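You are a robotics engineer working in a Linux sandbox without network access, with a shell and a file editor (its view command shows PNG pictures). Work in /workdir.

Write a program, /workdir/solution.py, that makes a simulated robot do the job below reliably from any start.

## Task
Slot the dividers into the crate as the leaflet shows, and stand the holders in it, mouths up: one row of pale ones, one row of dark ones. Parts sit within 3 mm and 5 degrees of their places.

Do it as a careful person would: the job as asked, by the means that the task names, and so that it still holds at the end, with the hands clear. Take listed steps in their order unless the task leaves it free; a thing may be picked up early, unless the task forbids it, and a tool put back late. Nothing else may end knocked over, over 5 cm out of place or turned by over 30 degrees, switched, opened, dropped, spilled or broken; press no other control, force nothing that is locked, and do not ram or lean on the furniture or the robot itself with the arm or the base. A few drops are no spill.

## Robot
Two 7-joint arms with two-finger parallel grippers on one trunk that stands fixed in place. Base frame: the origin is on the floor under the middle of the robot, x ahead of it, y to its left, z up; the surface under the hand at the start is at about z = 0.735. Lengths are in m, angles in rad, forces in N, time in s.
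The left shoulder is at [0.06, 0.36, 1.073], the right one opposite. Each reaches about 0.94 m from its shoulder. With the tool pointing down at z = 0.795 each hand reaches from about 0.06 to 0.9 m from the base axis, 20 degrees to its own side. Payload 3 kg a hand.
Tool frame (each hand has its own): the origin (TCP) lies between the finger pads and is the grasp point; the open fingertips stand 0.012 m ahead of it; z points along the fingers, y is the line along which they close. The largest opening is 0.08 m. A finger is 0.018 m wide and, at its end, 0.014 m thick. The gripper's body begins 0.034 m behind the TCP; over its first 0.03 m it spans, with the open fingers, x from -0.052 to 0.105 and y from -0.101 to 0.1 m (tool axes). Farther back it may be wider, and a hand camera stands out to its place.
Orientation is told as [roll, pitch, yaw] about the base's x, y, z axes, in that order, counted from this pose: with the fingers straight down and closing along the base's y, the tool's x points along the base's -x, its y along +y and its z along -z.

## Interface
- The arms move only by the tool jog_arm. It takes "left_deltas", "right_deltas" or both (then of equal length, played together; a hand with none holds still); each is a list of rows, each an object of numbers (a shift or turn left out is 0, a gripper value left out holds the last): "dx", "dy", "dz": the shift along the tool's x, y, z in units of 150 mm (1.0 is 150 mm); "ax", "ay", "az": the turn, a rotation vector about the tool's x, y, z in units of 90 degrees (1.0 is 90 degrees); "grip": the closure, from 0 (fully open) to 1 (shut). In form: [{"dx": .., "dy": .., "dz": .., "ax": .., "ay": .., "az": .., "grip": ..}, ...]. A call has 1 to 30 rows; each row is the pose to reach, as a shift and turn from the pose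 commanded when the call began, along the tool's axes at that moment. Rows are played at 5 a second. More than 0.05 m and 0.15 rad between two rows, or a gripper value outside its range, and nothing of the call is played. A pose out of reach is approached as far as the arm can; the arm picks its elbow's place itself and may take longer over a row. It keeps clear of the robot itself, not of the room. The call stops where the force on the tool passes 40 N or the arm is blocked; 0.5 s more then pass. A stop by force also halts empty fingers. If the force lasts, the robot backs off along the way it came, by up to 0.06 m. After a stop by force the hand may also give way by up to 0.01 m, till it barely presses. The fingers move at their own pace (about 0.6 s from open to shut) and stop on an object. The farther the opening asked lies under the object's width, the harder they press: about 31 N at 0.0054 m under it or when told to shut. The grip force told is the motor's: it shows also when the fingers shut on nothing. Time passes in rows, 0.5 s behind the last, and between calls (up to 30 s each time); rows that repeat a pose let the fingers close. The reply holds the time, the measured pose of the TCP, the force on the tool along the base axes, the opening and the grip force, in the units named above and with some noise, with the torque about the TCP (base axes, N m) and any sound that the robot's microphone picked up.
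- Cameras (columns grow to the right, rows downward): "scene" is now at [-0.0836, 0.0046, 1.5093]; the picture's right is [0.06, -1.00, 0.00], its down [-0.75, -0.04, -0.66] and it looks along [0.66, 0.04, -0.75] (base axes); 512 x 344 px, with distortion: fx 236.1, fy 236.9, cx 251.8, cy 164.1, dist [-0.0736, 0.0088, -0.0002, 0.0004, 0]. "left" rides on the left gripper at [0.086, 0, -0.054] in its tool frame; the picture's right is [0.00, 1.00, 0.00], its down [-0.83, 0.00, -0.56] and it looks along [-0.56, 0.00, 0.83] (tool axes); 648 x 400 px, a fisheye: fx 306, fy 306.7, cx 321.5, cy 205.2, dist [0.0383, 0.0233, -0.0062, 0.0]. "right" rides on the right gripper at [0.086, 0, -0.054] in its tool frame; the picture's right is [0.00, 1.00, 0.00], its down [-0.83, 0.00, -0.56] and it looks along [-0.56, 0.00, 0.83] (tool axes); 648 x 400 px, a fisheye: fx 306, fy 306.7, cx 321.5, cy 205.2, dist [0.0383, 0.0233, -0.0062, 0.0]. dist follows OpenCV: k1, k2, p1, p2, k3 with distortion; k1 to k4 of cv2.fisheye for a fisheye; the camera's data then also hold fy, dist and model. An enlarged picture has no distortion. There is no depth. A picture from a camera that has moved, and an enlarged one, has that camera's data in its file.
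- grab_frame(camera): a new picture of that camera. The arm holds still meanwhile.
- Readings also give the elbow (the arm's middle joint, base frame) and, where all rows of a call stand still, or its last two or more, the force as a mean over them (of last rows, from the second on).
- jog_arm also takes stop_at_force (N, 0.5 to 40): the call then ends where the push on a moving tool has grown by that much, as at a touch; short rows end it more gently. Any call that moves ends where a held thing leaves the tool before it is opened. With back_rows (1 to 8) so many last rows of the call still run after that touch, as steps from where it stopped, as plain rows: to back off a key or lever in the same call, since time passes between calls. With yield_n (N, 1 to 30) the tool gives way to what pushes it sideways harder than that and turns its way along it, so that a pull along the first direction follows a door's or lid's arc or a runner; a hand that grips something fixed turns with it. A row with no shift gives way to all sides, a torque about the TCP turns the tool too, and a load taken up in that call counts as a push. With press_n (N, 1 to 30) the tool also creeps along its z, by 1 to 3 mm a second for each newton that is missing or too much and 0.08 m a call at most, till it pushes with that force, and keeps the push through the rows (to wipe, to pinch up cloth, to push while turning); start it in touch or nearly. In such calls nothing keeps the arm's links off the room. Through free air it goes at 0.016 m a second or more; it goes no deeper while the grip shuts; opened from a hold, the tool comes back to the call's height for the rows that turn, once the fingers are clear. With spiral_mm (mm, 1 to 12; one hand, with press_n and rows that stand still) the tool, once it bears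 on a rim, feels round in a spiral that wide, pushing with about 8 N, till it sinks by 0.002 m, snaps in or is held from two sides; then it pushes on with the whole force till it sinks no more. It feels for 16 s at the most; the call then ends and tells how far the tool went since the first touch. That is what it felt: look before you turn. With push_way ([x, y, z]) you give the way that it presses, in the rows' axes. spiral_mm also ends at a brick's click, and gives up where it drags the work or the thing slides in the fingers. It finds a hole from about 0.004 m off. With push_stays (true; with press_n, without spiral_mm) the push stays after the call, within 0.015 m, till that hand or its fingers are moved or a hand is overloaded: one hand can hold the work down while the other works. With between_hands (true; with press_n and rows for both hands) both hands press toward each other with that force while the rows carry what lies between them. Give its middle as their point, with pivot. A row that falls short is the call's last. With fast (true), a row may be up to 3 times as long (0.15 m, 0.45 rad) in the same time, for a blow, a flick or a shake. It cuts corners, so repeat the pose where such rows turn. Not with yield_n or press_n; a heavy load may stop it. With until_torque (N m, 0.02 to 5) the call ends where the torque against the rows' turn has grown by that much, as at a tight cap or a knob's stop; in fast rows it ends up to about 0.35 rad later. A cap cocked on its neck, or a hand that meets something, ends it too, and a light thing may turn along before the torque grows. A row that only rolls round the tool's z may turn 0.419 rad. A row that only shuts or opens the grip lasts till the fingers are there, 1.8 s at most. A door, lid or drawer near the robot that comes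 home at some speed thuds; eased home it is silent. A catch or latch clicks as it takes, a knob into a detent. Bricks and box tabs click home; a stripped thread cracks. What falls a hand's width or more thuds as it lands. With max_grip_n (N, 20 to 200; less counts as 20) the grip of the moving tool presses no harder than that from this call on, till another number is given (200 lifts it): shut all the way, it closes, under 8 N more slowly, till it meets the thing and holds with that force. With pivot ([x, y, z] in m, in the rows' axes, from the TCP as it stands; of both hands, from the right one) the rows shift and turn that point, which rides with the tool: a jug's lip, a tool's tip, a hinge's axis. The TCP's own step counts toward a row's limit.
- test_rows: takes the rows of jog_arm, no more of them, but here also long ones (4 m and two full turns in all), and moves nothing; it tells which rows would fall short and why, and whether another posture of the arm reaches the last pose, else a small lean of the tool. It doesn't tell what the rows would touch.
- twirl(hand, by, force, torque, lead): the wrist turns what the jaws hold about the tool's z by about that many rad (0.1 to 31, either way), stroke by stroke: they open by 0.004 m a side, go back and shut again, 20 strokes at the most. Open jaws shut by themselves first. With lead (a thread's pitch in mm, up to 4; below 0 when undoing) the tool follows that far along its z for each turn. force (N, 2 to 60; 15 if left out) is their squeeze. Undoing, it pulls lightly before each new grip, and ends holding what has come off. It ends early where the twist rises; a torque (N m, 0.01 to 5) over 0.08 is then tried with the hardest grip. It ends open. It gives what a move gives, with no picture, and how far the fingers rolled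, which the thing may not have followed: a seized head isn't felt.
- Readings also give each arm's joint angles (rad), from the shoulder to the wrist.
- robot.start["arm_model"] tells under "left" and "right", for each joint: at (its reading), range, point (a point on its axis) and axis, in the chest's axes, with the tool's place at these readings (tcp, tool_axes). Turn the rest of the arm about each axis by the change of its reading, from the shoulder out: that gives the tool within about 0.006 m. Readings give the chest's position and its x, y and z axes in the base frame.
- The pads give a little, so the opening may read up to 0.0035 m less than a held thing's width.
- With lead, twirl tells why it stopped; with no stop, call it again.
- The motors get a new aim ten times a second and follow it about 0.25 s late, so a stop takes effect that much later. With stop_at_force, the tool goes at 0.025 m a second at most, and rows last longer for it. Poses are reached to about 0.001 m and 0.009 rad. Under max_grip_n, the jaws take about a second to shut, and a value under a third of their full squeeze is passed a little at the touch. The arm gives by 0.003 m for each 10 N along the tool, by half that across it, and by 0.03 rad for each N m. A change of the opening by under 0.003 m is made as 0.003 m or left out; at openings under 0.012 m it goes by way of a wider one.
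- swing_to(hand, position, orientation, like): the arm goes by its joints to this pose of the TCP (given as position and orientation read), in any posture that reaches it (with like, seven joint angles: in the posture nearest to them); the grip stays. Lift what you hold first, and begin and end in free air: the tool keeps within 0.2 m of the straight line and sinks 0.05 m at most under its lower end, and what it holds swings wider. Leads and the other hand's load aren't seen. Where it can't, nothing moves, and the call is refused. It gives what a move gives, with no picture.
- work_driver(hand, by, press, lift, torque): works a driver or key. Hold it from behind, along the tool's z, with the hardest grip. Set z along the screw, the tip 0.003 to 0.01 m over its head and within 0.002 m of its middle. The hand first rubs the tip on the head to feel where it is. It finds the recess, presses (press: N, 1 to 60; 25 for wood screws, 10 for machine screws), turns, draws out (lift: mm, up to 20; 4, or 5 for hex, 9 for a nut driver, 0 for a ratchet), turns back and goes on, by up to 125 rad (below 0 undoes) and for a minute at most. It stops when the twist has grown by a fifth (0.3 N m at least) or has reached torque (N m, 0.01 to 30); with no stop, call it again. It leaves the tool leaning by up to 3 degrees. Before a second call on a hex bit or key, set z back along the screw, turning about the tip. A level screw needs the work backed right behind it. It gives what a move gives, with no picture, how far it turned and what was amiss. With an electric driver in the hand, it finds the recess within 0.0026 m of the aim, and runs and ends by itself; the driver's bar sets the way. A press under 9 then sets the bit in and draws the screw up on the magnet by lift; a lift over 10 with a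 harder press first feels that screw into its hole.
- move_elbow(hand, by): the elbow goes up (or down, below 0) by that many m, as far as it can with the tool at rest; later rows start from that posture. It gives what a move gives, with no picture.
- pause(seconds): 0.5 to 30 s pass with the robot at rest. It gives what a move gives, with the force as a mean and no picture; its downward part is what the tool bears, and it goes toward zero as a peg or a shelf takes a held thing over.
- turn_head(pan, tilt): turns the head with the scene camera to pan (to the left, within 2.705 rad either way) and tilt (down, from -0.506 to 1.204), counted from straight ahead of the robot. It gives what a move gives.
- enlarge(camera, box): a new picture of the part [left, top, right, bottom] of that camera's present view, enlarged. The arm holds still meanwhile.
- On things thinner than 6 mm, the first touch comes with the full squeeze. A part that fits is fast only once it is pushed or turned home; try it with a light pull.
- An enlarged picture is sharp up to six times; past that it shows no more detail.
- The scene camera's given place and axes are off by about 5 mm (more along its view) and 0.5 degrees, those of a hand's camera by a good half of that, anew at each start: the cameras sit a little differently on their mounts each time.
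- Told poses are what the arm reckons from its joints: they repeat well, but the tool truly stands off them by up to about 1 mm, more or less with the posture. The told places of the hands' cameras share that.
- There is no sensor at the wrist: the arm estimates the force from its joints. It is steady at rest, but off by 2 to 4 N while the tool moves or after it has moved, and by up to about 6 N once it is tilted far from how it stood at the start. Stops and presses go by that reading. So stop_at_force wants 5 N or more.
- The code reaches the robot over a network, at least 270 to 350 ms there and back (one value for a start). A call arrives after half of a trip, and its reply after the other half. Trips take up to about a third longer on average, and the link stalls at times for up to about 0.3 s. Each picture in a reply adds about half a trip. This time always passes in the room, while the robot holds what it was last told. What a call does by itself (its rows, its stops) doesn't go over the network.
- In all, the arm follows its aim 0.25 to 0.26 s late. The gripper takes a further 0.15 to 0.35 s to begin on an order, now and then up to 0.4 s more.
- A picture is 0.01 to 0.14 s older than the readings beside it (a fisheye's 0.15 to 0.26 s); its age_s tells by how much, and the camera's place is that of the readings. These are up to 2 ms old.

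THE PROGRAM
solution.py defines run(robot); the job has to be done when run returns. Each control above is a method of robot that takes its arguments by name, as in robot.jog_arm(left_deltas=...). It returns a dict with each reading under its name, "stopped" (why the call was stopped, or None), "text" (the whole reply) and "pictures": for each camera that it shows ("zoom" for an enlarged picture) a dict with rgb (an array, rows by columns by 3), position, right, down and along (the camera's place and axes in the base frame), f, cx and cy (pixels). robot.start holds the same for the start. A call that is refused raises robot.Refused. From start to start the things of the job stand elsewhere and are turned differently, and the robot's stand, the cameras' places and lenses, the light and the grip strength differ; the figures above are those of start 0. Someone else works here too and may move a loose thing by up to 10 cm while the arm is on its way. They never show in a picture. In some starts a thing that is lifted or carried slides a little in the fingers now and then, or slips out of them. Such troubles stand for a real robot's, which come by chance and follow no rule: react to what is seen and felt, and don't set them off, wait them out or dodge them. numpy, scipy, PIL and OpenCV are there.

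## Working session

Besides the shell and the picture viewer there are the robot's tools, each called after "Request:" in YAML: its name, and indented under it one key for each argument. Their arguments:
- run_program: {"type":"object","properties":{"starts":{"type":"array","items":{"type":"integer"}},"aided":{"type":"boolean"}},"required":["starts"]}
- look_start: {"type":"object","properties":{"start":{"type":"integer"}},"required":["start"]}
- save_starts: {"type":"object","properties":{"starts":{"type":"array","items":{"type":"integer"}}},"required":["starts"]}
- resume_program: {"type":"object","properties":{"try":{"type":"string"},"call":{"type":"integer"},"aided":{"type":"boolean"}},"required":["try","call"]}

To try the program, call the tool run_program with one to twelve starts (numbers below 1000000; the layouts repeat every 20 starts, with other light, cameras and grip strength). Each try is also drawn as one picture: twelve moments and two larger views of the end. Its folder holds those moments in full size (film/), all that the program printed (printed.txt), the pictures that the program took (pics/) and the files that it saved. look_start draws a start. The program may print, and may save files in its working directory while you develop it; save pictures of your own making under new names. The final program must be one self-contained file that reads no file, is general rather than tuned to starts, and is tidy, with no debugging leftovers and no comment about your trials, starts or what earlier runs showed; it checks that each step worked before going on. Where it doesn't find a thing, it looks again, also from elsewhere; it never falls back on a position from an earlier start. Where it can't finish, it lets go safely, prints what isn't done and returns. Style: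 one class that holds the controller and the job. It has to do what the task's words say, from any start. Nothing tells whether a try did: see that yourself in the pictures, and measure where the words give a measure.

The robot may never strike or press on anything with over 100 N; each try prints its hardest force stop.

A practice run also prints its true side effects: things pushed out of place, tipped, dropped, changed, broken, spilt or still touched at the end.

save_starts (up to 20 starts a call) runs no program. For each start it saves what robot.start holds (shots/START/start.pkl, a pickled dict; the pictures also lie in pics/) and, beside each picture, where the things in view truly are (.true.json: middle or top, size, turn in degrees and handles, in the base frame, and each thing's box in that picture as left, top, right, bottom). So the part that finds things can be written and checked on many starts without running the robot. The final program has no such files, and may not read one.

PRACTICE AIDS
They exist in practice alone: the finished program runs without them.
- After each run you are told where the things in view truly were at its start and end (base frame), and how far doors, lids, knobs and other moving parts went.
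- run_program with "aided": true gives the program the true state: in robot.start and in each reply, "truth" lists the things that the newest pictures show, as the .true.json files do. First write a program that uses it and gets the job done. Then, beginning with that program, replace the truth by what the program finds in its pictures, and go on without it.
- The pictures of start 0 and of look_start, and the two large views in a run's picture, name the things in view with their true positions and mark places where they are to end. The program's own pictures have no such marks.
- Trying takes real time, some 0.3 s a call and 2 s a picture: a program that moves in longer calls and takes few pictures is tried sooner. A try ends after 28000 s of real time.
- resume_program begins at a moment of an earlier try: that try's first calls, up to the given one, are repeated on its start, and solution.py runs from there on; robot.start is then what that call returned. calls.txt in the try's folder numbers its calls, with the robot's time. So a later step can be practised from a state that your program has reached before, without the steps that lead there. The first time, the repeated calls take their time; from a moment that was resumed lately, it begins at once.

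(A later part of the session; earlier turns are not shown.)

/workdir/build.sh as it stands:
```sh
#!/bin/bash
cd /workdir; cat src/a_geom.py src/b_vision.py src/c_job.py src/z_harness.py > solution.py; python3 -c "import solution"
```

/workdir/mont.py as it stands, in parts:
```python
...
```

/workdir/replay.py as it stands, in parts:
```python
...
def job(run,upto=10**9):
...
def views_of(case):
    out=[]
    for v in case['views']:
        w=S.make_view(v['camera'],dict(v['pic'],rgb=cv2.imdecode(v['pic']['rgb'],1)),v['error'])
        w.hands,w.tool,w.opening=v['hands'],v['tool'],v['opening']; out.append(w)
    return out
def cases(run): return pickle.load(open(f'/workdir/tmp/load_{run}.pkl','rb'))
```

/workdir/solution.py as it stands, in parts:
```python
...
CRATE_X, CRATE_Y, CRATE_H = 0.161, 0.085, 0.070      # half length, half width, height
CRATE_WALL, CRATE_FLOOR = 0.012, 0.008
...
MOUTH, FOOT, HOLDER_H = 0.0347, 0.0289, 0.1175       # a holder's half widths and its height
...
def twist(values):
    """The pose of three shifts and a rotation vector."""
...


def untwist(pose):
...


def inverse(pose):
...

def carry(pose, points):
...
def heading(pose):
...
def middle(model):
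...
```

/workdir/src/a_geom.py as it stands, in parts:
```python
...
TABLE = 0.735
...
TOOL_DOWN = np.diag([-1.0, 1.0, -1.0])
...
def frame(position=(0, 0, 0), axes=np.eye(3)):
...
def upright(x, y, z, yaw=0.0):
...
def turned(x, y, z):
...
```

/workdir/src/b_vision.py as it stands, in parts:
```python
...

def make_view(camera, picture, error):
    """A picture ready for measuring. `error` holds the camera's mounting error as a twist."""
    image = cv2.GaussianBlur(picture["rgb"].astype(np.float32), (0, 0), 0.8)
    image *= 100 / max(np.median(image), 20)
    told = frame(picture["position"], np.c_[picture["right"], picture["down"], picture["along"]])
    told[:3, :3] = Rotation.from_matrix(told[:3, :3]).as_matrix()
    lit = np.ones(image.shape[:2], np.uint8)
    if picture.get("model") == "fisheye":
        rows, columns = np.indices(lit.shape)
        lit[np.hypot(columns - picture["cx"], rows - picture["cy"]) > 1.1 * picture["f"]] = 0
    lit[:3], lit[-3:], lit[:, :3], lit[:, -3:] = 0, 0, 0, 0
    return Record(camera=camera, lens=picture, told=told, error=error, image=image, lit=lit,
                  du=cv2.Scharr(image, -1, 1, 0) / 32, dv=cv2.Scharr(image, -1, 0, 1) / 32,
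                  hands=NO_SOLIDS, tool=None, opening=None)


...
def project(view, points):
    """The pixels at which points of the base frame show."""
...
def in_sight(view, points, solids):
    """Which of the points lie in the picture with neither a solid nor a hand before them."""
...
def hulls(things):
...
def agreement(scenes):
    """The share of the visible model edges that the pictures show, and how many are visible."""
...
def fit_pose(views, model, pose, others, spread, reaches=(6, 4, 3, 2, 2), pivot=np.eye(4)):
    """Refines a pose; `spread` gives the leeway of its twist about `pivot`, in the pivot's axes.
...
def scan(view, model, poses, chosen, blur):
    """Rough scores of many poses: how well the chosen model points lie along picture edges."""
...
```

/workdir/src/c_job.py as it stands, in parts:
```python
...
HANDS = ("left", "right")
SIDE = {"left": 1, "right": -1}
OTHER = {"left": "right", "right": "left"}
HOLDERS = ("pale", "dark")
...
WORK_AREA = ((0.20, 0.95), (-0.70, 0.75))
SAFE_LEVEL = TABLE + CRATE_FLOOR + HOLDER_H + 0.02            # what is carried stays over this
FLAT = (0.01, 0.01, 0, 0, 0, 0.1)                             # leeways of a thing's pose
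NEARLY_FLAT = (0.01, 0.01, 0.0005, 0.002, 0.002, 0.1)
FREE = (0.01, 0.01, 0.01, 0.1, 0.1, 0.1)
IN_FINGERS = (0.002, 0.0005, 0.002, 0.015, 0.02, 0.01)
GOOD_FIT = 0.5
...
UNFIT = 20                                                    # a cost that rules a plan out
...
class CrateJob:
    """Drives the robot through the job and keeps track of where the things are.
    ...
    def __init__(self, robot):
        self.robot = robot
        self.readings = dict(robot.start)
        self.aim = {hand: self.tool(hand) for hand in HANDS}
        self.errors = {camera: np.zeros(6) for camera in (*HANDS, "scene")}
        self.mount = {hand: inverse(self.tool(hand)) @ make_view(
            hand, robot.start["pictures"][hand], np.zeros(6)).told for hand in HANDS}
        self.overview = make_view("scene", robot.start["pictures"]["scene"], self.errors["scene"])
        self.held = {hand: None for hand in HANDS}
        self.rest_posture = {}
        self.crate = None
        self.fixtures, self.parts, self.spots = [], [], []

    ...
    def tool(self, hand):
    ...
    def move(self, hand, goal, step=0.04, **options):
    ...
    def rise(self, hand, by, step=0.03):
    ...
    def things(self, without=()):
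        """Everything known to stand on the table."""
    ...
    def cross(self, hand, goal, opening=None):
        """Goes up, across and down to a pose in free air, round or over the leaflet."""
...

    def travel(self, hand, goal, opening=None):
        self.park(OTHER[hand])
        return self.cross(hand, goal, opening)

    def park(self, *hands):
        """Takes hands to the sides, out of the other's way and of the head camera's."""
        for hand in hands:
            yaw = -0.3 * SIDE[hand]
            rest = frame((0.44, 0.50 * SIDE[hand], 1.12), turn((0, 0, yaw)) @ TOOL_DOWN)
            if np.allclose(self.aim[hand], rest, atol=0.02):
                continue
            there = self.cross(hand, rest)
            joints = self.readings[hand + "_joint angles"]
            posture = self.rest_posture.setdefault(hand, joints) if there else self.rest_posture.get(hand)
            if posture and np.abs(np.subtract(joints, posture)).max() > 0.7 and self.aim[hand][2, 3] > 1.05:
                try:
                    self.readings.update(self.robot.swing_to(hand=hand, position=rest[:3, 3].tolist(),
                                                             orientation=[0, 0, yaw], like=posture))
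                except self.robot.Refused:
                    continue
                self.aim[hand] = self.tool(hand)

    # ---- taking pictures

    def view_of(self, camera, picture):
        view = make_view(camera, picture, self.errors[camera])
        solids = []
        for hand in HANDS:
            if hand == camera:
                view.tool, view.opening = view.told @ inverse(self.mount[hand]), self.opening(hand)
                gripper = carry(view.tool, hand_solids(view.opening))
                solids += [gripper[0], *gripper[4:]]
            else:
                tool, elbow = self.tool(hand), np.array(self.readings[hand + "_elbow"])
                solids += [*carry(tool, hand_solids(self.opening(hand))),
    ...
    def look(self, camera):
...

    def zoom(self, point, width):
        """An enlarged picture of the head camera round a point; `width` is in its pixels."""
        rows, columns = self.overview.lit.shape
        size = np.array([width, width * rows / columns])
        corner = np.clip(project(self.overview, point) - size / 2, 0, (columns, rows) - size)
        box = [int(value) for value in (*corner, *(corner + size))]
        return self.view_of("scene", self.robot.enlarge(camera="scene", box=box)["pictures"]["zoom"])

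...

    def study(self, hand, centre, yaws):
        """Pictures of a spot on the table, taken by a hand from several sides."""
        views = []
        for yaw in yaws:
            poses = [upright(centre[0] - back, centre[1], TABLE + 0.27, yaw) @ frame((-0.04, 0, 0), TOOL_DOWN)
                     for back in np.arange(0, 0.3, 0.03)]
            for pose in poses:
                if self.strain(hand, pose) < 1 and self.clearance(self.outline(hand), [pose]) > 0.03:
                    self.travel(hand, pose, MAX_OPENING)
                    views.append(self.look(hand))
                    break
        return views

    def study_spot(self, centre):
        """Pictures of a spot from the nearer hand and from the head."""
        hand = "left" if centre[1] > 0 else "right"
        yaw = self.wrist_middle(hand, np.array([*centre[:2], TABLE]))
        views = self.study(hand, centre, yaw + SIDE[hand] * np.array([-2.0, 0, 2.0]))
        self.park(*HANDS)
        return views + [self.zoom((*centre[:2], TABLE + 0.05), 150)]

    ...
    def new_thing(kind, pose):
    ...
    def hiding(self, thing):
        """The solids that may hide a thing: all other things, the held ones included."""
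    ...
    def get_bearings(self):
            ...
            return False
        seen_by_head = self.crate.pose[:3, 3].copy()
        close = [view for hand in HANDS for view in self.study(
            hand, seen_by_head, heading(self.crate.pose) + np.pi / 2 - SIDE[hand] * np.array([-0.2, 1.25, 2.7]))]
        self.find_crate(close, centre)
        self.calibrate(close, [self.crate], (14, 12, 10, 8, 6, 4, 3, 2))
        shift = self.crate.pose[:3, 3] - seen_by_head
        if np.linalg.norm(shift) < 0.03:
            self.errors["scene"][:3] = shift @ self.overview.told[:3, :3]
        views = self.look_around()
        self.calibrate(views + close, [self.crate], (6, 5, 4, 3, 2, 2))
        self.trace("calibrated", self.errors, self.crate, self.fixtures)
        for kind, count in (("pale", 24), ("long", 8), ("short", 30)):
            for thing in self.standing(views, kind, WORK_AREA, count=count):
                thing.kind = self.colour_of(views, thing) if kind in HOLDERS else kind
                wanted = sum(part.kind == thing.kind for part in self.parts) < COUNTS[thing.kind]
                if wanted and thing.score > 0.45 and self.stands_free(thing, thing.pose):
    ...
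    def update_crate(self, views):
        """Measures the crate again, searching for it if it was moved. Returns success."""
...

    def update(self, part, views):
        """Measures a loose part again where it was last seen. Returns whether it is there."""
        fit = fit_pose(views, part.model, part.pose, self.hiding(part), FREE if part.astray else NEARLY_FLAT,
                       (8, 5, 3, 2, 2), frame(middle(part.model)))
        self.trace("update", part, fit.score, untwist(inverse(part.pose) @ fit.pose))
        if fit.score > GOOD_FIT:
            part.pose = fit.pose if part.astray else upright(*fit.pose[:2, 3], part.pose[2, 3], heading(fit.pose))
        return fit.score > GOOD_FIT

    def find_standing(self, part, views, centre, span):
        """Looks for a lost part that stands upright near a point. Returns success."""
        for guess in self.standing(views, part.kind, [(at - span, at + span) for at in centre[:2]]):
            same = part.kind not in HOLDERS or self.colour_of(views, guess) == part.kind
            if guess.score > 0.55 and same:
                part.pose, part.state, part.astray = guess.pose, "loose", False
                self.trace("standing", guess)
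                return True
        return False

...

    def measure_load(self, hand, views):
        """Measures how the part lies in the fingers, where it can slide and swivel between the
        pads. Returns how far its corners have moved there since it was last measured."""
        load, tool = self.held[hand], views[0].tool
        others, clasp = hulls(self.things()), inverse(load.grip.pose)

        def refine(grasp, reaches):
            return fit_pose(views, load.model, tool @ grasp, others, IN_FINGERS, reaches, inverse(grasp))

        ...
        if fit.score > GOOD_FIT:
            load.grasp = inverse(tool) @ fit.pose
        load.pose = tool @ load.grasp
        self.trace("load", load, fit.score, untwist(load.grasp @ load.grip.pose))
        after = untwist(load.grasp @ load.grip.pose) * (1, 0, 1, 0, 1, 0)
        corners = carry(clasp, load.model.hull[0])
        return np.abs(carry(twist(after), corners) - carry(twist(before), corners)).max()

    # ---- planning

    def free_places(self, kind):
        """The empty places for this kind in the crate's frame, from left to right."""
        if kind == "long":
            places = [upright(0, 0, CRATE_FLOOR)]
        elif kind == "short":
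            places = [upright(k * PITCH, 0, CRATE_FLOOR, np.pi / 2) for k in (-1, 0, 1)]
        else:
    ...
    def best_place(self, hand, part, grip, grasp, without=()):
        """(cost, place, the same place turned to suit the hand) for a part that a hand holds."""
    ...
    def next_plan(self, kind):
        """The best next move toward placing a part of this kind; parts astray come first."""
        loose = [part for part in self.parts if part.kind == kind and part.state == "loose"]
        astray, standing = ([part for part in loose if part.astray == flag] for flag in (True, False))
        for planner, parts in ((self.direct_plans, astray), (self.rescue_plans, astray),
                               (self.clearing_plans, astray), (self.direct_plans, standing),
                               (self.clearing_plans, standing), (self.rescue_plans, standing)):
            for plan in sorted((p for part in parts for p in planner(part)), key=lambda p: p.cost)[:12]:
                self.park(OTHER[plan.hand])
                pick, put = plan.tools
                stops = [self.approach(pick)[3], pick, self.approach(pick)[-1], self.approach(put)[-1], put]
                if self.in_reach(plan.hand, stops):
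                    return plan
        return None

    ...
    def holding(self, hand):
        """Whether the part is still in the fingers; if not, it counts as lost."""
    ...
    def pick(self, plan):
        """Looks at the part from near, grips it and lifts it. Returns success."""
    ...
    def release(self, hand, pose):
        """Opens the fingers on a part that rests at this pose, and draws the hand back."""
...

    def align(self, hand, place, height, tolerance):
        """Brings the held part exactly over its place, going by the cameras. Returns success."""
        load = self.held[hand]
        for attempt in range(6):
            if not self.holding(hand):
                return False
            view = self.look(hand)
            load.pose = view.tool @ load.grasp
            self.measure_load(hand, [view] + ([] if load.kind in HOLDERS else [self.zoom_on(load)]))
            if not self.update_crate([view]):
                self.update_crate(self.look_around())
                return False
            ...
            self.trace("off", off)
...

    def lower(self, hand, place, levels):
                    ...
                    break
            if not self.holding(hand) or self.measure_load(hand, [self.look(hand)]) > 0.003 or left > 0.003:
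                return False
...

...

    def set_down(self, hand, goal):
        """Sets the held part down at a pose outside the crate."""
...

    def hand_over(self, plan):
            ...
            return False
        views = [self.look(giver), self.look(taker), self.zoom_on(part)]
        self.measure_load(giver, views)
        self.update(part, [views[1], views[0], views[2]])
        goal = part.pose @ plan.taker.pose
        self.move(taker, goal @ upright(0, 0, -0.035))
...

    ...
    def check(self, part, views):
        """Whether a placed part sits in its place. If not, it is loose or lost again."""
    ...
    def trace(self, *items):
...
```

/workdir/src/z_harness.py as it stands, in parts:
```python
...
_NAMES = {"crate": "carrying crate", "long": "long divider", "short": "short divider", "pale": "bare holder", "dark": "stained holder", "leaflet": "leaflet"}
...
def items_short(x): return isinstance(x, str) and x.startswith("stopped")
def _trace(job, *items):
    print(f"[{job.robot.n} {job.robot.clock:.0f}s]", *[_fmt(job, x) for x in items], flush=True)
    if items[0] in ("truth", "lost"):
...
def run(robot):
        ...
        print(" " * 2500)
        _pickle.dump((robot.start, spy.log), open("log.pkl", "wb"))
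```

```bash
cd /workdir && python3 - <<'EOF'
p='src/c_job.py'; s=open(p).read()
old=s[s.index("    def travel(self"):s.index("    # ---- taking pictures")]
new='''    def travel(self, hand, goal, opening=None):
        self.stand_by(OTHER[hand], goal[:3, 3])
        return self.cross(hand, goal, opening)

    def rest(self, hand, pose):
        """Takes an idle hand to a pose high over the table, and its elbow back out if need be."""
        if np.allclose(self.aim[hand], pose, atol=0.02):
            return
        self.cross(hand, pose)
        home = self.robot.start[hand + "_joint angles"]
        if abs(self.readings[hand + "_joint angles"][2] - home[2]) > 0.8 and self.aim[hand][2, 3] > 1.05:
            angles = Rotation.from_matrix(pose[:3, :3] @ TOOL_DOWN).as_euler("xyz")
            try:
                self.readings.update(self.robot.swing_to(hand=hand, position=pose[:3, 3].tolist(),
                                                         orientation=angles.tolist(), like=home))
            except self.robot.Refused:
                return
            self.aim[hand] = self.tool(hand)

    def park(self, *hands):
        """Takes hands to the sides, out of the head camera's way."""
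        for hand in hands:
            self.rest(hand, upright(0.44, 0.50 * SIDE[hand], 1.12, -0.3 * SIDE[hand]) @ frame(axes=TOOL_DOWN))

    def stand_by(self, hand, spot):
        """Takes a hand to its own side of the crate and of a spot, with its camera on the crate."""
        side, (x, y, _) = SIDE[hand], self.crate.pose[:3, 3] if self.crate else spot
        if side * spot[1] + 0.28 > side * y + 0.43:
            return self.park(hand)
        here = min(x, 0.52), y + side * 0.43
        self.rest(hand, upright(*here, 1.09, np.arctan2(y - here[1], x - here[0]))
                  @ turned(0, -0.35, 0) @ frame(axes=TOOL_DOWN))

'''
s=s.replace(old,new).replace("        self.rest_posture = {}\n","")
s=s.replace("                self.park(OTHER[plan.hand])\n                pick, put = plan.tools\n","                pick, put = plan.tools\n                self.stand_by(OTHER[plan.hand], pick[:3, 3])\n")
open(p,'w').write(s)
EOF
cat src/a_geom.py src/b_vision.py src/c_job.py > solution.py; cat >> solution.py <<'EOF'
def run(robot):
    j=CrateJob(robot)
    j.crate=j.new_thing("crate",upright(0.601,0.068,TABLE,np.radians(-82)))
    for h in HANDS:
        j.stand_by(h,j.crate.pose[:3,3]); print(j.readings[h+"_joint angles"],j.readings[h+"_elbow"])
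    for h in HANDS:
        a=robot.grab_frame(camera=h)["pictures"][h]
        r=robot.enlarge(camera=h,box=[200,130,460,290]); b=r["pictures"]["zoom"]; print(r["text"])
        for p in (a,b): print({k:(v.shape if k=="rgb" else v) for k,v in p.items()})
EOF
```

```text
(no output)
```

Request:
run_program:
  starts: [7]
  aided: true

```text
start 7: the program ran to its end; ended at 10 s after 6 calls; force stops 0; side effects: none; picture: runs/011_start7/film.png
truly, at the start (base frame, m): carrying crate middle [0.601, 0.068, 0.77], turned -82.0 degrees; long divider middle [0.435, 0.1, 0.772], turned -90.0 degrees; short divider middle [0.64, -0.15, 0.772], turned 0.0 degrees; short divider middle [0.64, -0.205, 0.772], turned 0.0 degrees; short divider middle [0.64, -0.26, 0.772], turned 0.0 degrees; bare holder middle [0.495, 0.345, 0.794], turned -31.0 degrees; bare holder middle [0.645, 0.584, 0.794], turned 121.0 degrees; bare holder middle [0.619, 0.322, 0.794], turned -89.0 degrees; bare holder middle [0.6, -0.34, 0.794], turned 160.0 degrees; stained holder middle [0.5, 0.558, 0.794], turned -66.0 degrees; stained holder middle [0.479, 0.455, 0.794], turned -1.0 degrees; stained holder middle [0.782, 0.524, 0.794], turned -7.0 degrees; stained holder middle [0.496, -0.174, 0.794], turned -8.0 degrees; leaflet middle [0.866, 0.091, 0.868], turned -87.0 degrees
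truly, at the end (base frame, m): carrying crate middle [0.601, 0.068, 0.77], turned -82.0 degrees; long divider middle [0.435, 0.1, 0.772], turned -90.0 degrees; short divider middle [0.64, -0.15, 0.772], turned 0.0 degrees; short divider middle [0.64, -0.205, 0.772], turned 0.0 degrees; short divider middle [0.64, -0.26, 0.772], turned 0.0 degrees; bare holder middle [0.495, 0.345, 0.794], turned -31.0 degrees; bare holder middle [0.645, 0.584, 0.794], turned 121.0 degrees; bare holder middle [0.619, 0.322, 0.794], turned -89.0 degrees; bare holder middle [0.6, -0.34, 0.794], turned 160.0 degrees; stained holder middle [0.5, 0.558, 0.794], turned -66.0 degrees; stained holder middle [0.479, 0.455, 0.794], turned -1.0 degrees; stained holder middle [0.782, 0.524, 0.794], turned -7.0 degrees; stained holder middle [0.496, -0.174, 0.794], turned -8.0 degrees
[0.105, -0.197, -0.49, 2.225, 0.276, 1.175, -1.878] [0.0731, 0.3979, 1.3971]
[0.515, -0.356, -0.592, 2.372, 0.175, 1.028, -1.525] [0.0429, -0.423, 1.393]
2.30 times; it has an f, cx and cy of its own
{'position': array([0.5017, 0.596 , 1.1113]), 'right': array([ 0.9829,  0.1837, -0.0019]), 'down': array([ 0.1084, -0.5718,  0.8133]), 'along': array([ 0.1483, -0.7997, -0.5819]), 'f': 306.0, 'cx': 321.5, 'cy': 205.2, 'fy': 306.7, 'dist': array([ 0.0383,  0.0233, -0.0062,  0.    ]), 'model': 'fisheye', 'age_s': 0.206, 'rgb': (400, 648, 3)}
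{'position': array([0.5017, 0.596 , 1.1113]), 'right': array([ 0.9829,  0.1837, -0.0019]), 'down': array([ 0.1084, -0.5718,  0.8133]), 'along': array([ 0.1483, -0.7997, -0.5819]), 'f': 704.8, 'cx': 300.2, 'cy': 311.4, 'age_s': 0.225, 'rgb': (648, 648, 3)}
2.30 times; it has an f, cx and cy of its own
{'position': array([ 0.5015, -0.4589,  1.1114]), 'right': array([-9.828e-01,  1.851e-01,  8.000e-04]), 'down': array([0.1092, 0.5765, 0.8098]), 'along': array([ 0.1494,  0.7959, -0.5867]), 'f': 306.0, 'cx': 321.5, 'cy': 205.2, 'fy': 306.7, 'dist': array([ 0.0383,  0.0233, -0.0062,  0.    ]), 'model': 'fisheye', 'age_s': 0.199, 'rgb': (400, 648, 3)}
{'position': array([ 0.5015, -0.4589,  1.1114]), 'right': array([-9.828e-01,  1.851e-01,  8.000e-04]), 'down': array([0.1092, 0.5765, 0.8098]), 'along': array([ 0.1494,  0.7959, -0.5868]), 'f': 704.8, 'cx': 300.2, 'cy': 311.4, 'age_s': 0.218, 'rgb': (648, 648, 3)}
```

```bash
cd /workdir && ls runs/011_start7/pics/*.png; python3 mont.py tmp/a.png 2 1.0 $(ls runs/011_start7/pics/*.png | tail -4)
```

```text
runs/011_start7/pics/000_left.png
runs/011_start7/pics/000_right.png
runs/011_start7/pics/000_scene.png
runs/011_start7/pics/004_left.png
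runs/011_start7/pics/005_zoom.png
runs/011_start7/pics/006_right.png
runs/011_start7/pics/007_zoom.png
```

View /workdir/tmp/a.png

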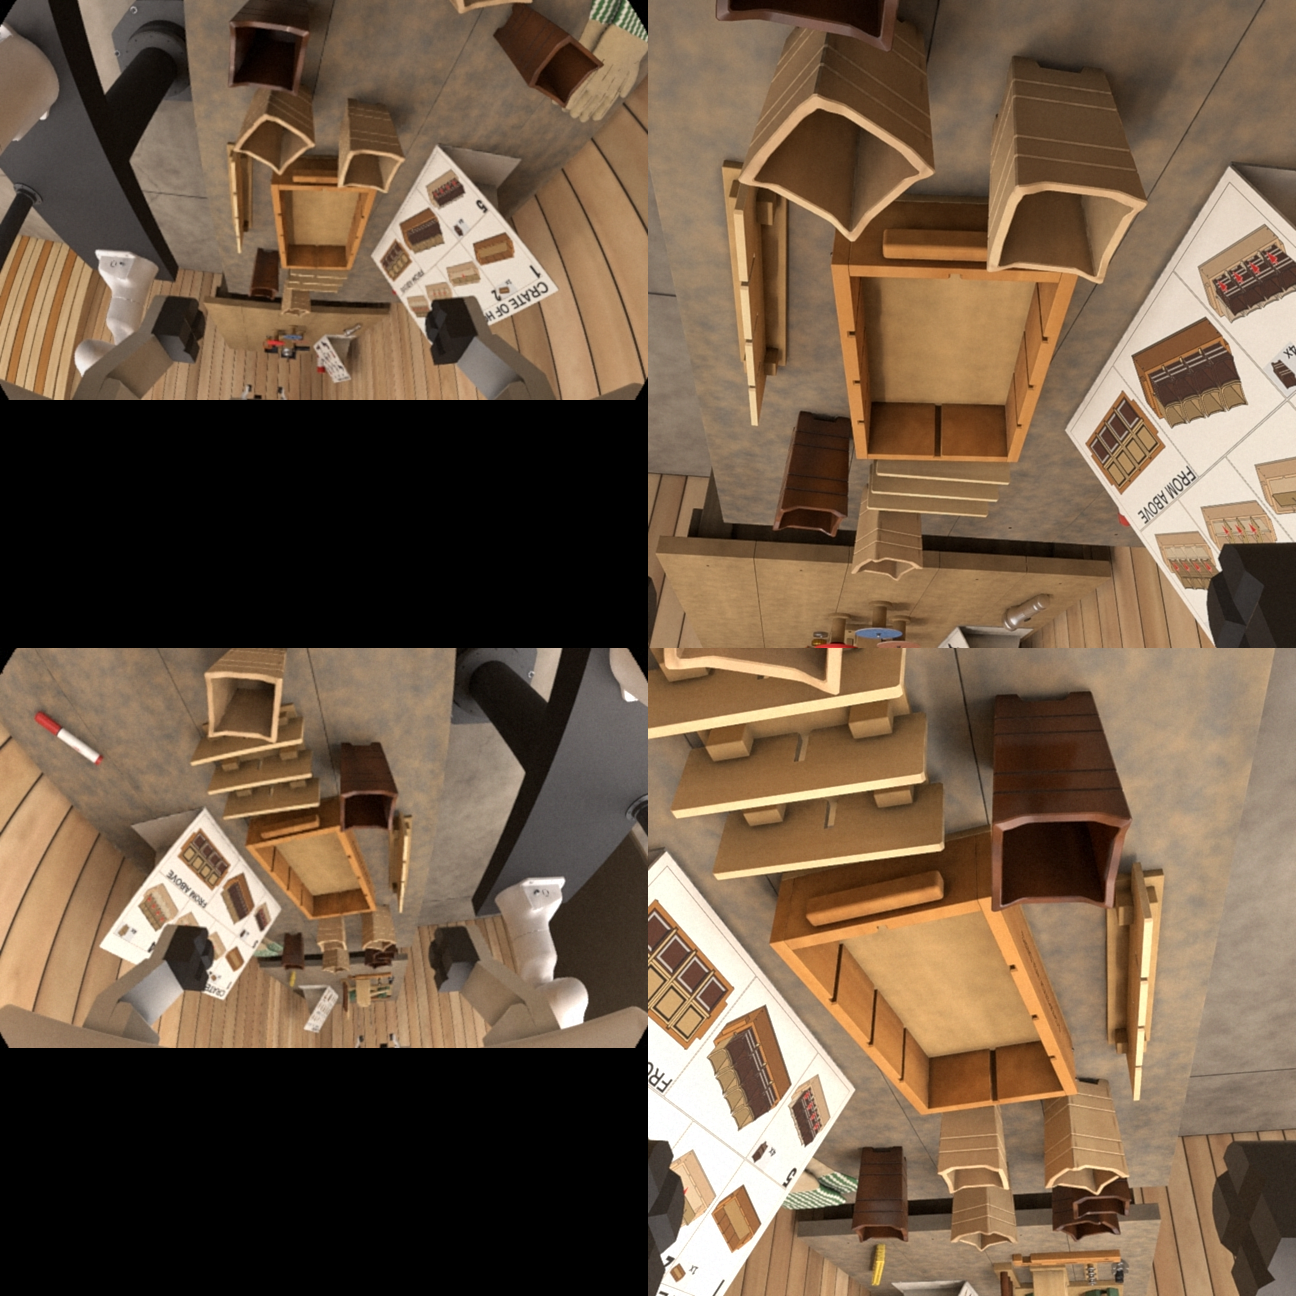

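```bash
cd /workdir && python3 - <<'EOF'
p='src/c_job.py'; s=open(p).read()
def swap(a,b,new):
    global s
    i=s.index(a); j=s.index(b,i); s=s[:i]+new+s[j:]
swap("    def zoom(self","    def study(self",'''    def zoom(self, camera, point, width):
        """An enlarged picture that shows about this width round a point."""
        lens = self.robot.start["pictures"][camera]
        told = self.head if camera == "scene" else self.tool(camera) @ self.mount[camera]
        rows, columns, _ = lens["rgb"].shape
        size = np.full(2, min(lens["f"] * width / np.linalg.norm(point - told[:3, 3]), rows))
        if camera == "scene":
            size[1] *= rows / columns
        centre = project(Record(lens=lens, told=told, error=self.errors[camera]), point)
        corner = np.clip(centre - size / 2, 0, (columns, rows) - size)
        box = [int(value) for value in (*corner, *(corner + size))]
        return self.view_of(camera, self.robot.enlarge(camera=camera, box=box)["pictures"]["zoom"])

    def zoom_on(self, thing, camera="scene"):
        return self.zoom(camera, carry(thing.pose, middle(thing.model)), 0.46)

    def look_around(self):
        """Pictures of the whole work area, from the head and from the parked hands."""
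        self.park(*HANDS)
        return ([self.zoom("scene", (x, y, TABLE + 0.08), 0.64)
                 for x, y in product((0.4, 0.7), (-0.43, 0.02, 0.47))] + [self.look(hand) for hand in HANDS])

''')
s=s.replace("self.zoom((*centre[:2], TABLE + 0.05), 150)",'self.zoom("scene", (*centre[:2], TABLE + 0.05), 0.64)')
swap("        self.mount = {hand","        self.held = {hand",'''        self.head = told_pose(robot.start["pictures"]["scene"])
        self.mount = {hand: inverse(self.tool(hand)) @ told_pose(robot.start["pictures"][hand])
                      for hand in HANDS}
''')
s=s.replace("shift @ self.overview.told[:3, :3]","shift @ self.head[:3, :3]")
swap("    def update(self, part","    def find_standing(self",'''    def update(self, part, views):
        """Measures a loose part again where it was last seen. Returns whether it is there."""
        others = self.hiding(part)
        starts = [part.pose]
        if part.kind not in HOLDERS:
            starts.append(max((part.pose @ upright(x, 0, 0) for x in np.arange(-0.04, 0.04, 0.002)),
                              key=lambda pose: agreement([(v, part.model, pose, others) for v in views])[0]))
        fit = max((fit_pose(views, part.model, pose, others, FREE if part.astray else NEARLY_FLAT,
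                            (8, 5, 3, 2, 2), frame(middle(part.model))) for pose in starts), key=evidence)
        self.trace("update", part, fit.score, untwist(inverse(part.pose) @ fit.pose))
        if fit.score > GOOD_FIT:
            part.pose = fit.pose if part.astray else upright(*fit.pose[:2, 3], part.pose[2, 3], heading(fit.pose))
        return fit.score > GOOD_FIT

''')
swap("    def measure_load(self","    # ---- planning",'''    def measure_load(self, hand, own):
        """Measures how the part lies in the fingers, where it can slide and swivel between the
        pads. The hand's own picture shows that poorly, so the other cameras look on from aside.
        Returns how far the part's corners have moved there since it was last measured."""
        load, tool = self.held[hand], own.tool
        others, clasp = hulls(self.things()), inverse(load.grip.pose)
        load.pose = tool @ load.grasp
        views = [own, *(self.zoom_on(load, camera) for camera in (OTHER[hand], "scene"))]
        for view in views[1:]:
            fit = fit_pose([view], self.crate.model, self.crate.pose, self.hiding(self.crate),
                           (0.0015, 0.0015, 0.0015, 0, 0, 0))
            view.told = self.crate.pose @ inverse(fit.pose) @ view.told
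        self.trace("views", hand, views)

        def refine(grasp):
            return fit_pose(views, load.model, tool @ grasp, others, IN_FINGERS, (5, 4, 3, 2, 2), inverse(grasp))

        def slide(grasp):
            return untwist(grasp @ load.grip.pose) * (1, 0, 1, 0, 1, 0)

        before = slide(load.grasp)
        grasps = np.array([twist(before + (x, 0, z, 0, pitch, 0)) @ clasp for x, z, pitch in product(
            np.linspace(-0.012, 0.012, 13), np.linspace(-0.008, 0.016, 13), np.linspace(-0.4, 0.4, 33))])
        scores = np.zeros(len(grasps))
        for view in views:
            seen = in_sight(view, carry(load.pose, load.model.points),
                            np.vstack([carry(load.pose, load.model.solids), others]))
            if seen.sum() > 10:
                scores += seen.sum() * scan(view, load.model, tool @ grasps, seen, 1.5)
        fit = refine(twist(before) @ clasp)
        other = max((refine(grasps[k]) for k in np.argsort(-scores)[:5]), key=lambda f: f.score)
        self.trace("  fits", fit.score, other.score, untwist(inverse(tool) @ other.pose @ load.grip.pose))
        if other.score > fit.score + 0.04:
            fit = other
        if fit.score > GOOD_FIT:
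            load.grasp = inverse(tool) @ fit.pose
        load.pose = tool @ load.grasp
        self.trace("load", load, fit.score, untwist(load.grasp @ load.grip.pose))
        corners = carry(clasp, load.model.hull[0])
        return np.abs(carry(twist(slide(load.grasp)), corners) - carry(twist(before), corners)).max()

''')
swap("    def align(self","    def set_down(self",'''    def sight(self, hand):
        """Measures the crate and the part that is held over it. Returns the tool's pose in the
        picture and how far the part has moved in the fingers, or None if either is gone."""
        if not self.holding(hand):
            return None
        view = self.look(hand)
        self.held[hand].pose = view.tool @ self.held[hand].grasp
        if not self.update_crate([view]):
            return None
        return view.tool, self.measure_load(hand, view)

    def align(self, hand, place, height, tolerance):
        """Brings the held part exactly over its place, going by the cameras. Returns success."""
        load = self.held[hand]
        for attempt in range(5):
            seen = self.sight(hand)
            if not seen:
                return False
            goal = upright(0, 0, height) @ self.crate.pose @ place @ inverse(load.grasp)
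            ends = carry(load.grasp, load.model.hull[0, :4])
            off = np.abs(carry(goal, ends) - carry(seen[0], ends))
            self.trace("off", off.max(0))
            if off[:, :2].max() < tolerance + 0.0002 * attempt and off.max() < 0.003:
                return True
            if off[:, :2].max() > 0.03 and height < SAFE_HEIGHT:
                return False
            self.move(hand, goal @ inverse(seen[0]) @ self.aim[hand])
        return False

    def lower(self, hand, place, level):
        """Lowers the held part straight down to a level over its seat, or on to the seat.
        Returns whether it got there without shifting in the fingers."""
        load = self.held[hand]
        seat = (self.crate.pose @ place @ inverse(load.grasp))[2, 3]
        goal = upright(0, 0, seat + (level or -0.003) - self.aim[hand][2, 3]) @ self.aim[hand]
        for force in (9,) if load.kind in HOLDERS else (10, 14, 18):
            self.move(hand, goal, 0.005, stop_at_force=force)
            left = self.tool(hand)[2, 3] - seat - level
            self.trace("lowered", level, left, self.readings[hand + "_ft_force"])
            if left < 0.002 or not self.holding(hand):
                break
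        seen = self.sight(hand)
        return bool(seen) and seen[1] < 0.003 and left < 0.003

    def insert(self, hand, place):
        """One try at getting the held part from high over its place down on to the crate's floor."""
        load, rim = self.held[hand], CRATE_H - CRATE_FLOOR
        if load.kind in HOLDERS:
            return (self.align(hand, place, SAFE_HEIGHT, 0.0008)
                    and self.lower(hand, place, 0.02) and self.lower(hand, place, 0))
        return (self.align(hand, place, SAFE_HEIGHT, 0.004)
                and self.move(hand, upright(0, 0, rim + 0.01) @ self.crate.pose @ place @ inverse(load.grasp), 0.02)
                and self.align(hand, place, rim + 0.01, 0.0005)
                and self.lower(hand, place, rim - 0.01) and self.lower(hand, place, 0))

    def put(self, hand):
        """Puts the held part into the crate and checks that it sits there."""
        load = self.held[hand]
        for _ in range(4):
            cost, place, suited = self.best_place(hand, load, load.grip, load.grasp)
            if cost > UNFIT:
                return
            over = upright(0, 0, SAFE_HEIGHT) @ self.crate.pose @ suited @ inverse(load.grasp)
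            if self.travel(hand, over) and self.insert(hand, suited):
                self.release(hand, self.crate.pose @ suited)
                load.state, load.place, load.astray = "placed", place, False
                view = self.look(hand)
                self.update_crate([view])
                self.check(load, [view])
                return
            self.rise(hand, max(0, over[2, 3] - self.aim[hand][2, 3]), 0.01)
            if not self.holding(hand):
                return

''')
s=s.replace("self.measure_load(hand, [self.look(hand)])","self.measure_load(hand, self.look(hand))")
s=s.replace('''        views = [self.look(giver), self.look(taker), self.zoom_on(part)]
        self.measure_load(giver, views)
        self.update(part, [views[1], views[0], views[2]])
''','''        self.measure_load(giver, self.look(giver))
        self.update(part, [self.look(taker), self.zoom_on(part)])
''')
s=s.replace('''SAFE_LEVEL = TABLE + CRATE_FLOOR + HOLDER_H + 0.02            # what is carried stays over this
''','''SAFE_HEIGHT = HOLDER_H + 0.02                                 # over the crate's floor
SAFE_LEVEL = TABLE + CRATE_FLOOR + SAFE_HEIGHT                # what is carried stays over this
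''')
open(p,'w').write(s)
p='src/b_vision.py'; s=open(p).read()
swap("def make_view(","    lit = np.ones",'''def told_pose(picture):
    axes = np.c_[picture["right"], picture["down"], picture["along"]]
    return frame(picture["position"], Rotation.from_matrix(axes).as_matrix())


def make_view(camera, picture, error):
    """A picture ready for measuring. `error` holds the camera's mounting error as a twist."""
    image = cv2.GaussianBlur(picture["rgb"].astype(np.float32), (0, 0), 0.8)
    image *= 100 / max(np.median(image), 20)
''')
s=s.replace("lens=picture, told=told, error=error","lens=picture, told=told_pose(picture), error=error")
open(p,'w').write(s)
p='src/z_harness.py'; s=open(p).read()
s=s.replace('''def _trace(job, *items):
''','''_CASES = []
def _trace(job, *items):
    if items[0] == "views":
        load = job.held[items[1]]
        vs = [dict(camera=v.camera, pic=dict(v.lens, rgb=cv2.imencode(".png", v.lens["rgb"])[1]), told=v.told.copy(), error=v.error.copy(), hands=v.hands, tool=v.tool, opening=v.opening) for v in items[2]]
        _CASES.append(dict(n=job.robot.n, hand=items[1], kind=load.kind, grip=load.grip.pose, grasp=load.grasp.copy(), views=vs, others=hulls(job.things()),
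                           truth=[t for t in job.robot.truth if t["name"] == _NAMES[load.kind]], things=[(t.kind, t.pose.copy()) for t in job.things()]))
        return
''')
s=s.replace('''        _pickle.dump((robot.start''','''        _pickle.dump(_CASES, open("cases.pkl", "wb"))
        _pickle.dump((robot.start''')
open(p,'w').write(s)
s=open('replay.py').read()
s=s.replace("w.hands,w.tool,w.opening=v['hands'],v['tool'],v['opening']","w.hands,w.tool,w.opening,w.told=v['hands'],v['tool'],v['opening'],v['told']")
s=s.replace("pickle.load(open(f'/workdir/tmp/load_{run}.pkl','rb'))","pickle.load(open(f'/workdir/runs/{run}/cases.pkl','rb'))")
open('replay.py','w').write(s)
EOF
grep -n "overview" src/*.py; ./build.sh; python3 -m pyflakes solution.py 2>/dev/null | head; rm -rf runs/010_start7/pics runs/010_start8/pics
```

```text
(no output)
```

```bash
cd /workdir && cat >> src/z_harness.py <<'EOF'
exec(open("/dev/null").read()) if False else None
EOF
sed -i '$ d' src/z_harness.py
cat > src/y_slide.py <<'EOF'

# dev: grips off the planned pose, to practise the in-hand measurement
_rng = np.random.default_rng(1)
_close = CrateJob.close_on
def _close_off(job, hand, part, grip):
    if grip.width < 0.01 and _rng.random() < 0.6:
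        t = np.array([_rng.uniform(-.005, .005), 0, _rng.uniform(-.005, 0.0), 0, _rng.uniform(-.17, .17) * (0.4 if part.kind == "long" else 1), 0])
        job.move(hand, job.aim[hand] @ twist(t), 0.01)
        job.trace("PERTURB", untwist(inverse(twist(t))))
    return _close(job, hand, part, grip)
CrateJob.close_on = _close_off
EOF
cat > build.sh <<'EOF'
#!/bin/bash
cd /workdir; cat src/a_geom.py src/b_vision.py src/c_job.py src/z_harness.py $(for x in "$@"; do echo src/y_$x.py; done) > solution.py; python3 -c "import solution"
EOF
./build.sh slide
```

```text
(no output)
```

Request:
run_program:
  starts: [7,8,11,13]
  aided: true

```text
start 7: the program ran to its end; ended at 359 s after 193 calls; force stops 0; side effects: none; picture: runs/012_start7/film.png
truly, at the start (base frame, m): carrying crate middle [0.601, 0.068, 0.77], turned -82.0 degrees; long divider middle [0.435, 0.1, 0.772], turned -90.0 degrees; short divider middle [0.64, -0.15, 0.772], turned 0.0 degrees; short divider middle [0.64, -0.205, 0.772], turned 0.0 degrees; short divider middle [0.64, -0.26, 0.772], turned 0.0 degrees; bare holder middle [0.495, 0.345, 0.794], turned -31.0 degrees; bare holder middle [0.645, 0.584, 0.794], turned 121.0 degrees; bare holder middle [0.619, 0.322, 0.794], turned -89.0 degrees; bare holder middle [0.6, -0.34, 0.794], turned 160.0 degrees; stained holder middle [0.5, 0.558, 0.794], turned -66.0 degrees; stained holder middle [0.479, 0.455, 0.794], turned -1.0 degrees; stained holder middle [0.782, 0.524, 0.794], turned -7.0 degrees; stained holder middle [0.496, -0.174, 0.794], turned -8.0 degrees; leaflet middle [0.866, 0.091, 0.868], turned -87.0 degrees
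truly, at the end (base frame, m): carrying crate middle [0.601, 0.068, 0.77], turned -82.0 degrees; long divider middle [0.601, 0.068, 0.772], turned -82.0 degrees; short divider middle [0.611, -0.007, 0.772], turned -172.0 degrees; short divider middle [0.601, 0.069, 0.772], turned -172.0 degrees; short divider middle [0.64, -0.26, 0.772], turned 0.0 degrees; bare holder middle [0.495, 0.345, 0.794], turned -31.0 degrees; bare holder middle [0.645, 0.584, 0.794], turned 121.0 degrees; bare holder middle [0.619, 0.322, 0.794], turned -89.0 degrees; bare holder middle [0.434, -0.302, 0.794], turned 90.0 degrees; stained holder middle [0.5, 0.558, 0.794], turned -66.0 degrees; stained holder middle [0.479, 0.455, 0.794], turned -1.0 degrees; stained holder middle [0.782, 0.524, 0.794], turned -7.0 degrees; stained holder middle [0.496, -0.174, 0.794], turned -8.0 degrees

start 8: the program ran to its end; ended at 174 s after 72 calls; force stops 0; side effects: none; picture: runs/012_start8/film.png
truly, at the start (base frame, m): carrying crate middle [0.615, -0.005, 0.77], turned -98.0 degrees; long divider middle [0.435, 0.0, 0.772], turned -90.0 degrees; short divider middle [0.64, -0.25, 0.772], turned 0.0 degrees; short divider middle [0.64, -0.305, 0.772], turned 0.0 degrees; short divider middle [0.64, -0.36, 0.772], turned 0.0 degrees; bare holder middle [0.578, 0.28, 0.794], turned 70.0 degrees; bare holder middle [0.567, 0.465, 0.794], turned 82.0 degrees; bare holder middle [0.681, 0.302, 0.794], turned -101.0 degrees; bare holder middle [0.497, -0.327, 0.794], turned -82.0 degrees; stained holder middle [0.444, 0.495, 0.794], turned -92.0 degrees; stained holder middle [0.798, 0.357, 0.794], turned 84.0 degrees; stained holder middle [0.714, 0.465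, 0.794], turned 100.0 degrees; stained holder middle [0.683, -0.445, 0.794], turned -106.0 degrees
truly, at the end (base frame, m): carrying crate middle [0.615, -0.005, 0.77], turned -98.0 degrees; long divider middle [0.39, 0.002, 0.742], turned -90.0 degrees; short divider middle [0.64, -0.25, 0.772], turned 0.0 degrees; short divider middle [0.64, -0.305, 0.772], turned 0.0 degrees; short divider middle [0.64, -0.36, 0.772], turned 0.0 degrees; bare holder middle [0.578, 0.28, 0.794], turned 70.0 degrees; bare holder middle [0.567, 0.465, 0.794], turned 82.0 degrees; bare holder middle [0.681, 0.302, 0.794], turned -101.0 degrees; bare holder middle [0.497, -0.327, 0.794], turned -82.0 degrees; stained holder middle [0.444, 0.495, 0.794], turned -92.0 degrees; stained holder middle [0.798, 0.357, 0.794], turned 84.0 degrees; stained holder middle [0.714, 0.465, 0.794], turned 100.0 degrees; stained holder middle [0.683, -0.445, 0.794], turned -106.0 degrees

start 11: the program ran to its end; ended at 676 s after 303 calls; force stops 0; side effects: cr short is still touched; picture: runs/012_start11/film.png
truly, at the start (base frame, m): carrying crate middle [0.513, -0.024, 0.77], turned -91.0 degrees; long divider middle [0.385, -0.05, 0.772], turned -90.0 degrees; short divider middle [0.59, -0.3, 0.772], turned 0.0 degrees; short divider middle [0.59, -0.355, 0.772], turned 0.0 degrees; short divider middle [0.59, -0.41, 0.772], turned 0.0 degrees; bare holder middle [0.36, 0.195, 0.794], turned 73.0 degrees; bare holder middle [0.525, 0.38, 0.794], turned -41.0 degrees; bare holder middle [0.715, 0.11, 0.794], turned -8.0 degrees; bare holder middle [0.404, -0.455, 0.794], turned -42.0 degrees; stained holder middle [0.38, 0.313, 0.794], turned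 135.0 degrees; stained holder middle [0.575, 0.234, 0.794], turned -72.0 degrees; stained holder middle [0.716, 0.336, 0.794], turned -65.0 degrees; stained holder middle [0.677, -0.118, 0.794], turned 118.0 degrees; leaflet middle [0.87, -0.117, 0.868], turned -91.0 degrees
truly, at the end (base frame, m): carrying crate middle [0.513, -0.024, 0.77], turned -91.0 degrees; long divider middle [0.375, -0.054, 0.782], turned -88.0 degrees; short divider middle [0.13, 0.118, 0.106], turned -139.0 degrees; short divider middle [0.359, -0.13, 0.803], turned 2.0 degrees; short divider middle [0.35, -0.042, 0.807], turned 2.0 degrees; bare holder middle [0.36, 0.195, 0.794], turned 73.0 degrees; bare holder middle [0.525, 0.38, 0.794], turned -41.0 degrees; bare holder middle [0.715, 0.11, 0.794], turned -8.0 degrees; bare holder middle [0.404, -0.455, 0.794], turned -42.0 degrees; stained holder middle [0.38, 0.313, 0.794], turned 135.0 degrees; stained holder middle [0.575, 0.234, 0.794], turned -72.0 degrees; stained holder middle [0.716, 0.336, 0.794], turned -65.0 degrees; stained holder middle [0.677, -0.118, 0.794], turned 118.0 degrees

start 13: the program ran to its end; ended at 994 s after 563 calls; force stops 0; side effects: cr long is still touched; picture: runs/012_start13/film.png
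truly, at the start (base frame, m): carrying crate middle [0.62, 0.133, 0.77], turned -86.0 degrees; long divider middle [0.435, 0.15, 0.772], turned -90.0 degrees; short divider middle [0.64, -0.1, 0.772], turned 0.0 degrees; short divider middle [0.64, -0.155, 0.772], turned 0.0 degrees; short divider middle [0.64, -0.21, 0.772], turned 0.0 degrees; bare holder middle [0.44, 0.42, 0.794], turned 129.0 degrees; bare holder middle [0.566, 0.369, 0.794], turned -97.0 degrees; bare holder middle [0.723, 0.432, 0.794], turned 7.0 degrees; bare holder middle [0.441, -0.268, 0.794], turned 40.0 degrees; stained holder middle [0.669, 0.539, 0.794], turned -51.0 degrees; stained holder middle [0.52, 0.587, 0.794], turned -6.0 degrees; stained holder middle [0.414, 0.558, 0.794], turned 160.0 degrees; stained holder middle [0.44, -0.088, 0.794], turned 169.0 degrees
truly, at the end (base frame, m): carrying crate middle [0.62, 0.133, 0.77], turned -86.0 degrees; long divider middle [0.62, 0.129, 0.906], turned -86.0 degrees; short divider middle [0.615, 0.205, 0.902], turned 4.0 degrees; short divider middle [0.621, 0.129, 0.905], turned 4.0 degrees; short divider middle [0.625, 0.053, 0.908], turned 4.0 degrees; bare holder middle [0.44, 0.42, 0.794], turned 129.0 degrees; bare holder middle [0.566, 0.369, 0.794], turned -97.0 degrees; bare holder middle [0.723, 0.432, 0.794], turned 7.0 degrees; bare holder middle [0.441, -0.268, 0.794], turned 40.0 degrees; stained holder middle [0.669, 0.539, 0.794], turned -51.0 degrees; stained holder middle [0.52, 0.587, 0.794], turned -6.0 degrees; stained holder middle [0.414, 0.558, 0.794], turned 160.0 degrees; stained holder middle [0.44, -0.088, 0.794], turned 169.0 degrees; leaflet middle [0.933, 0.189, 0.868], turned -81.0 degrees
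```

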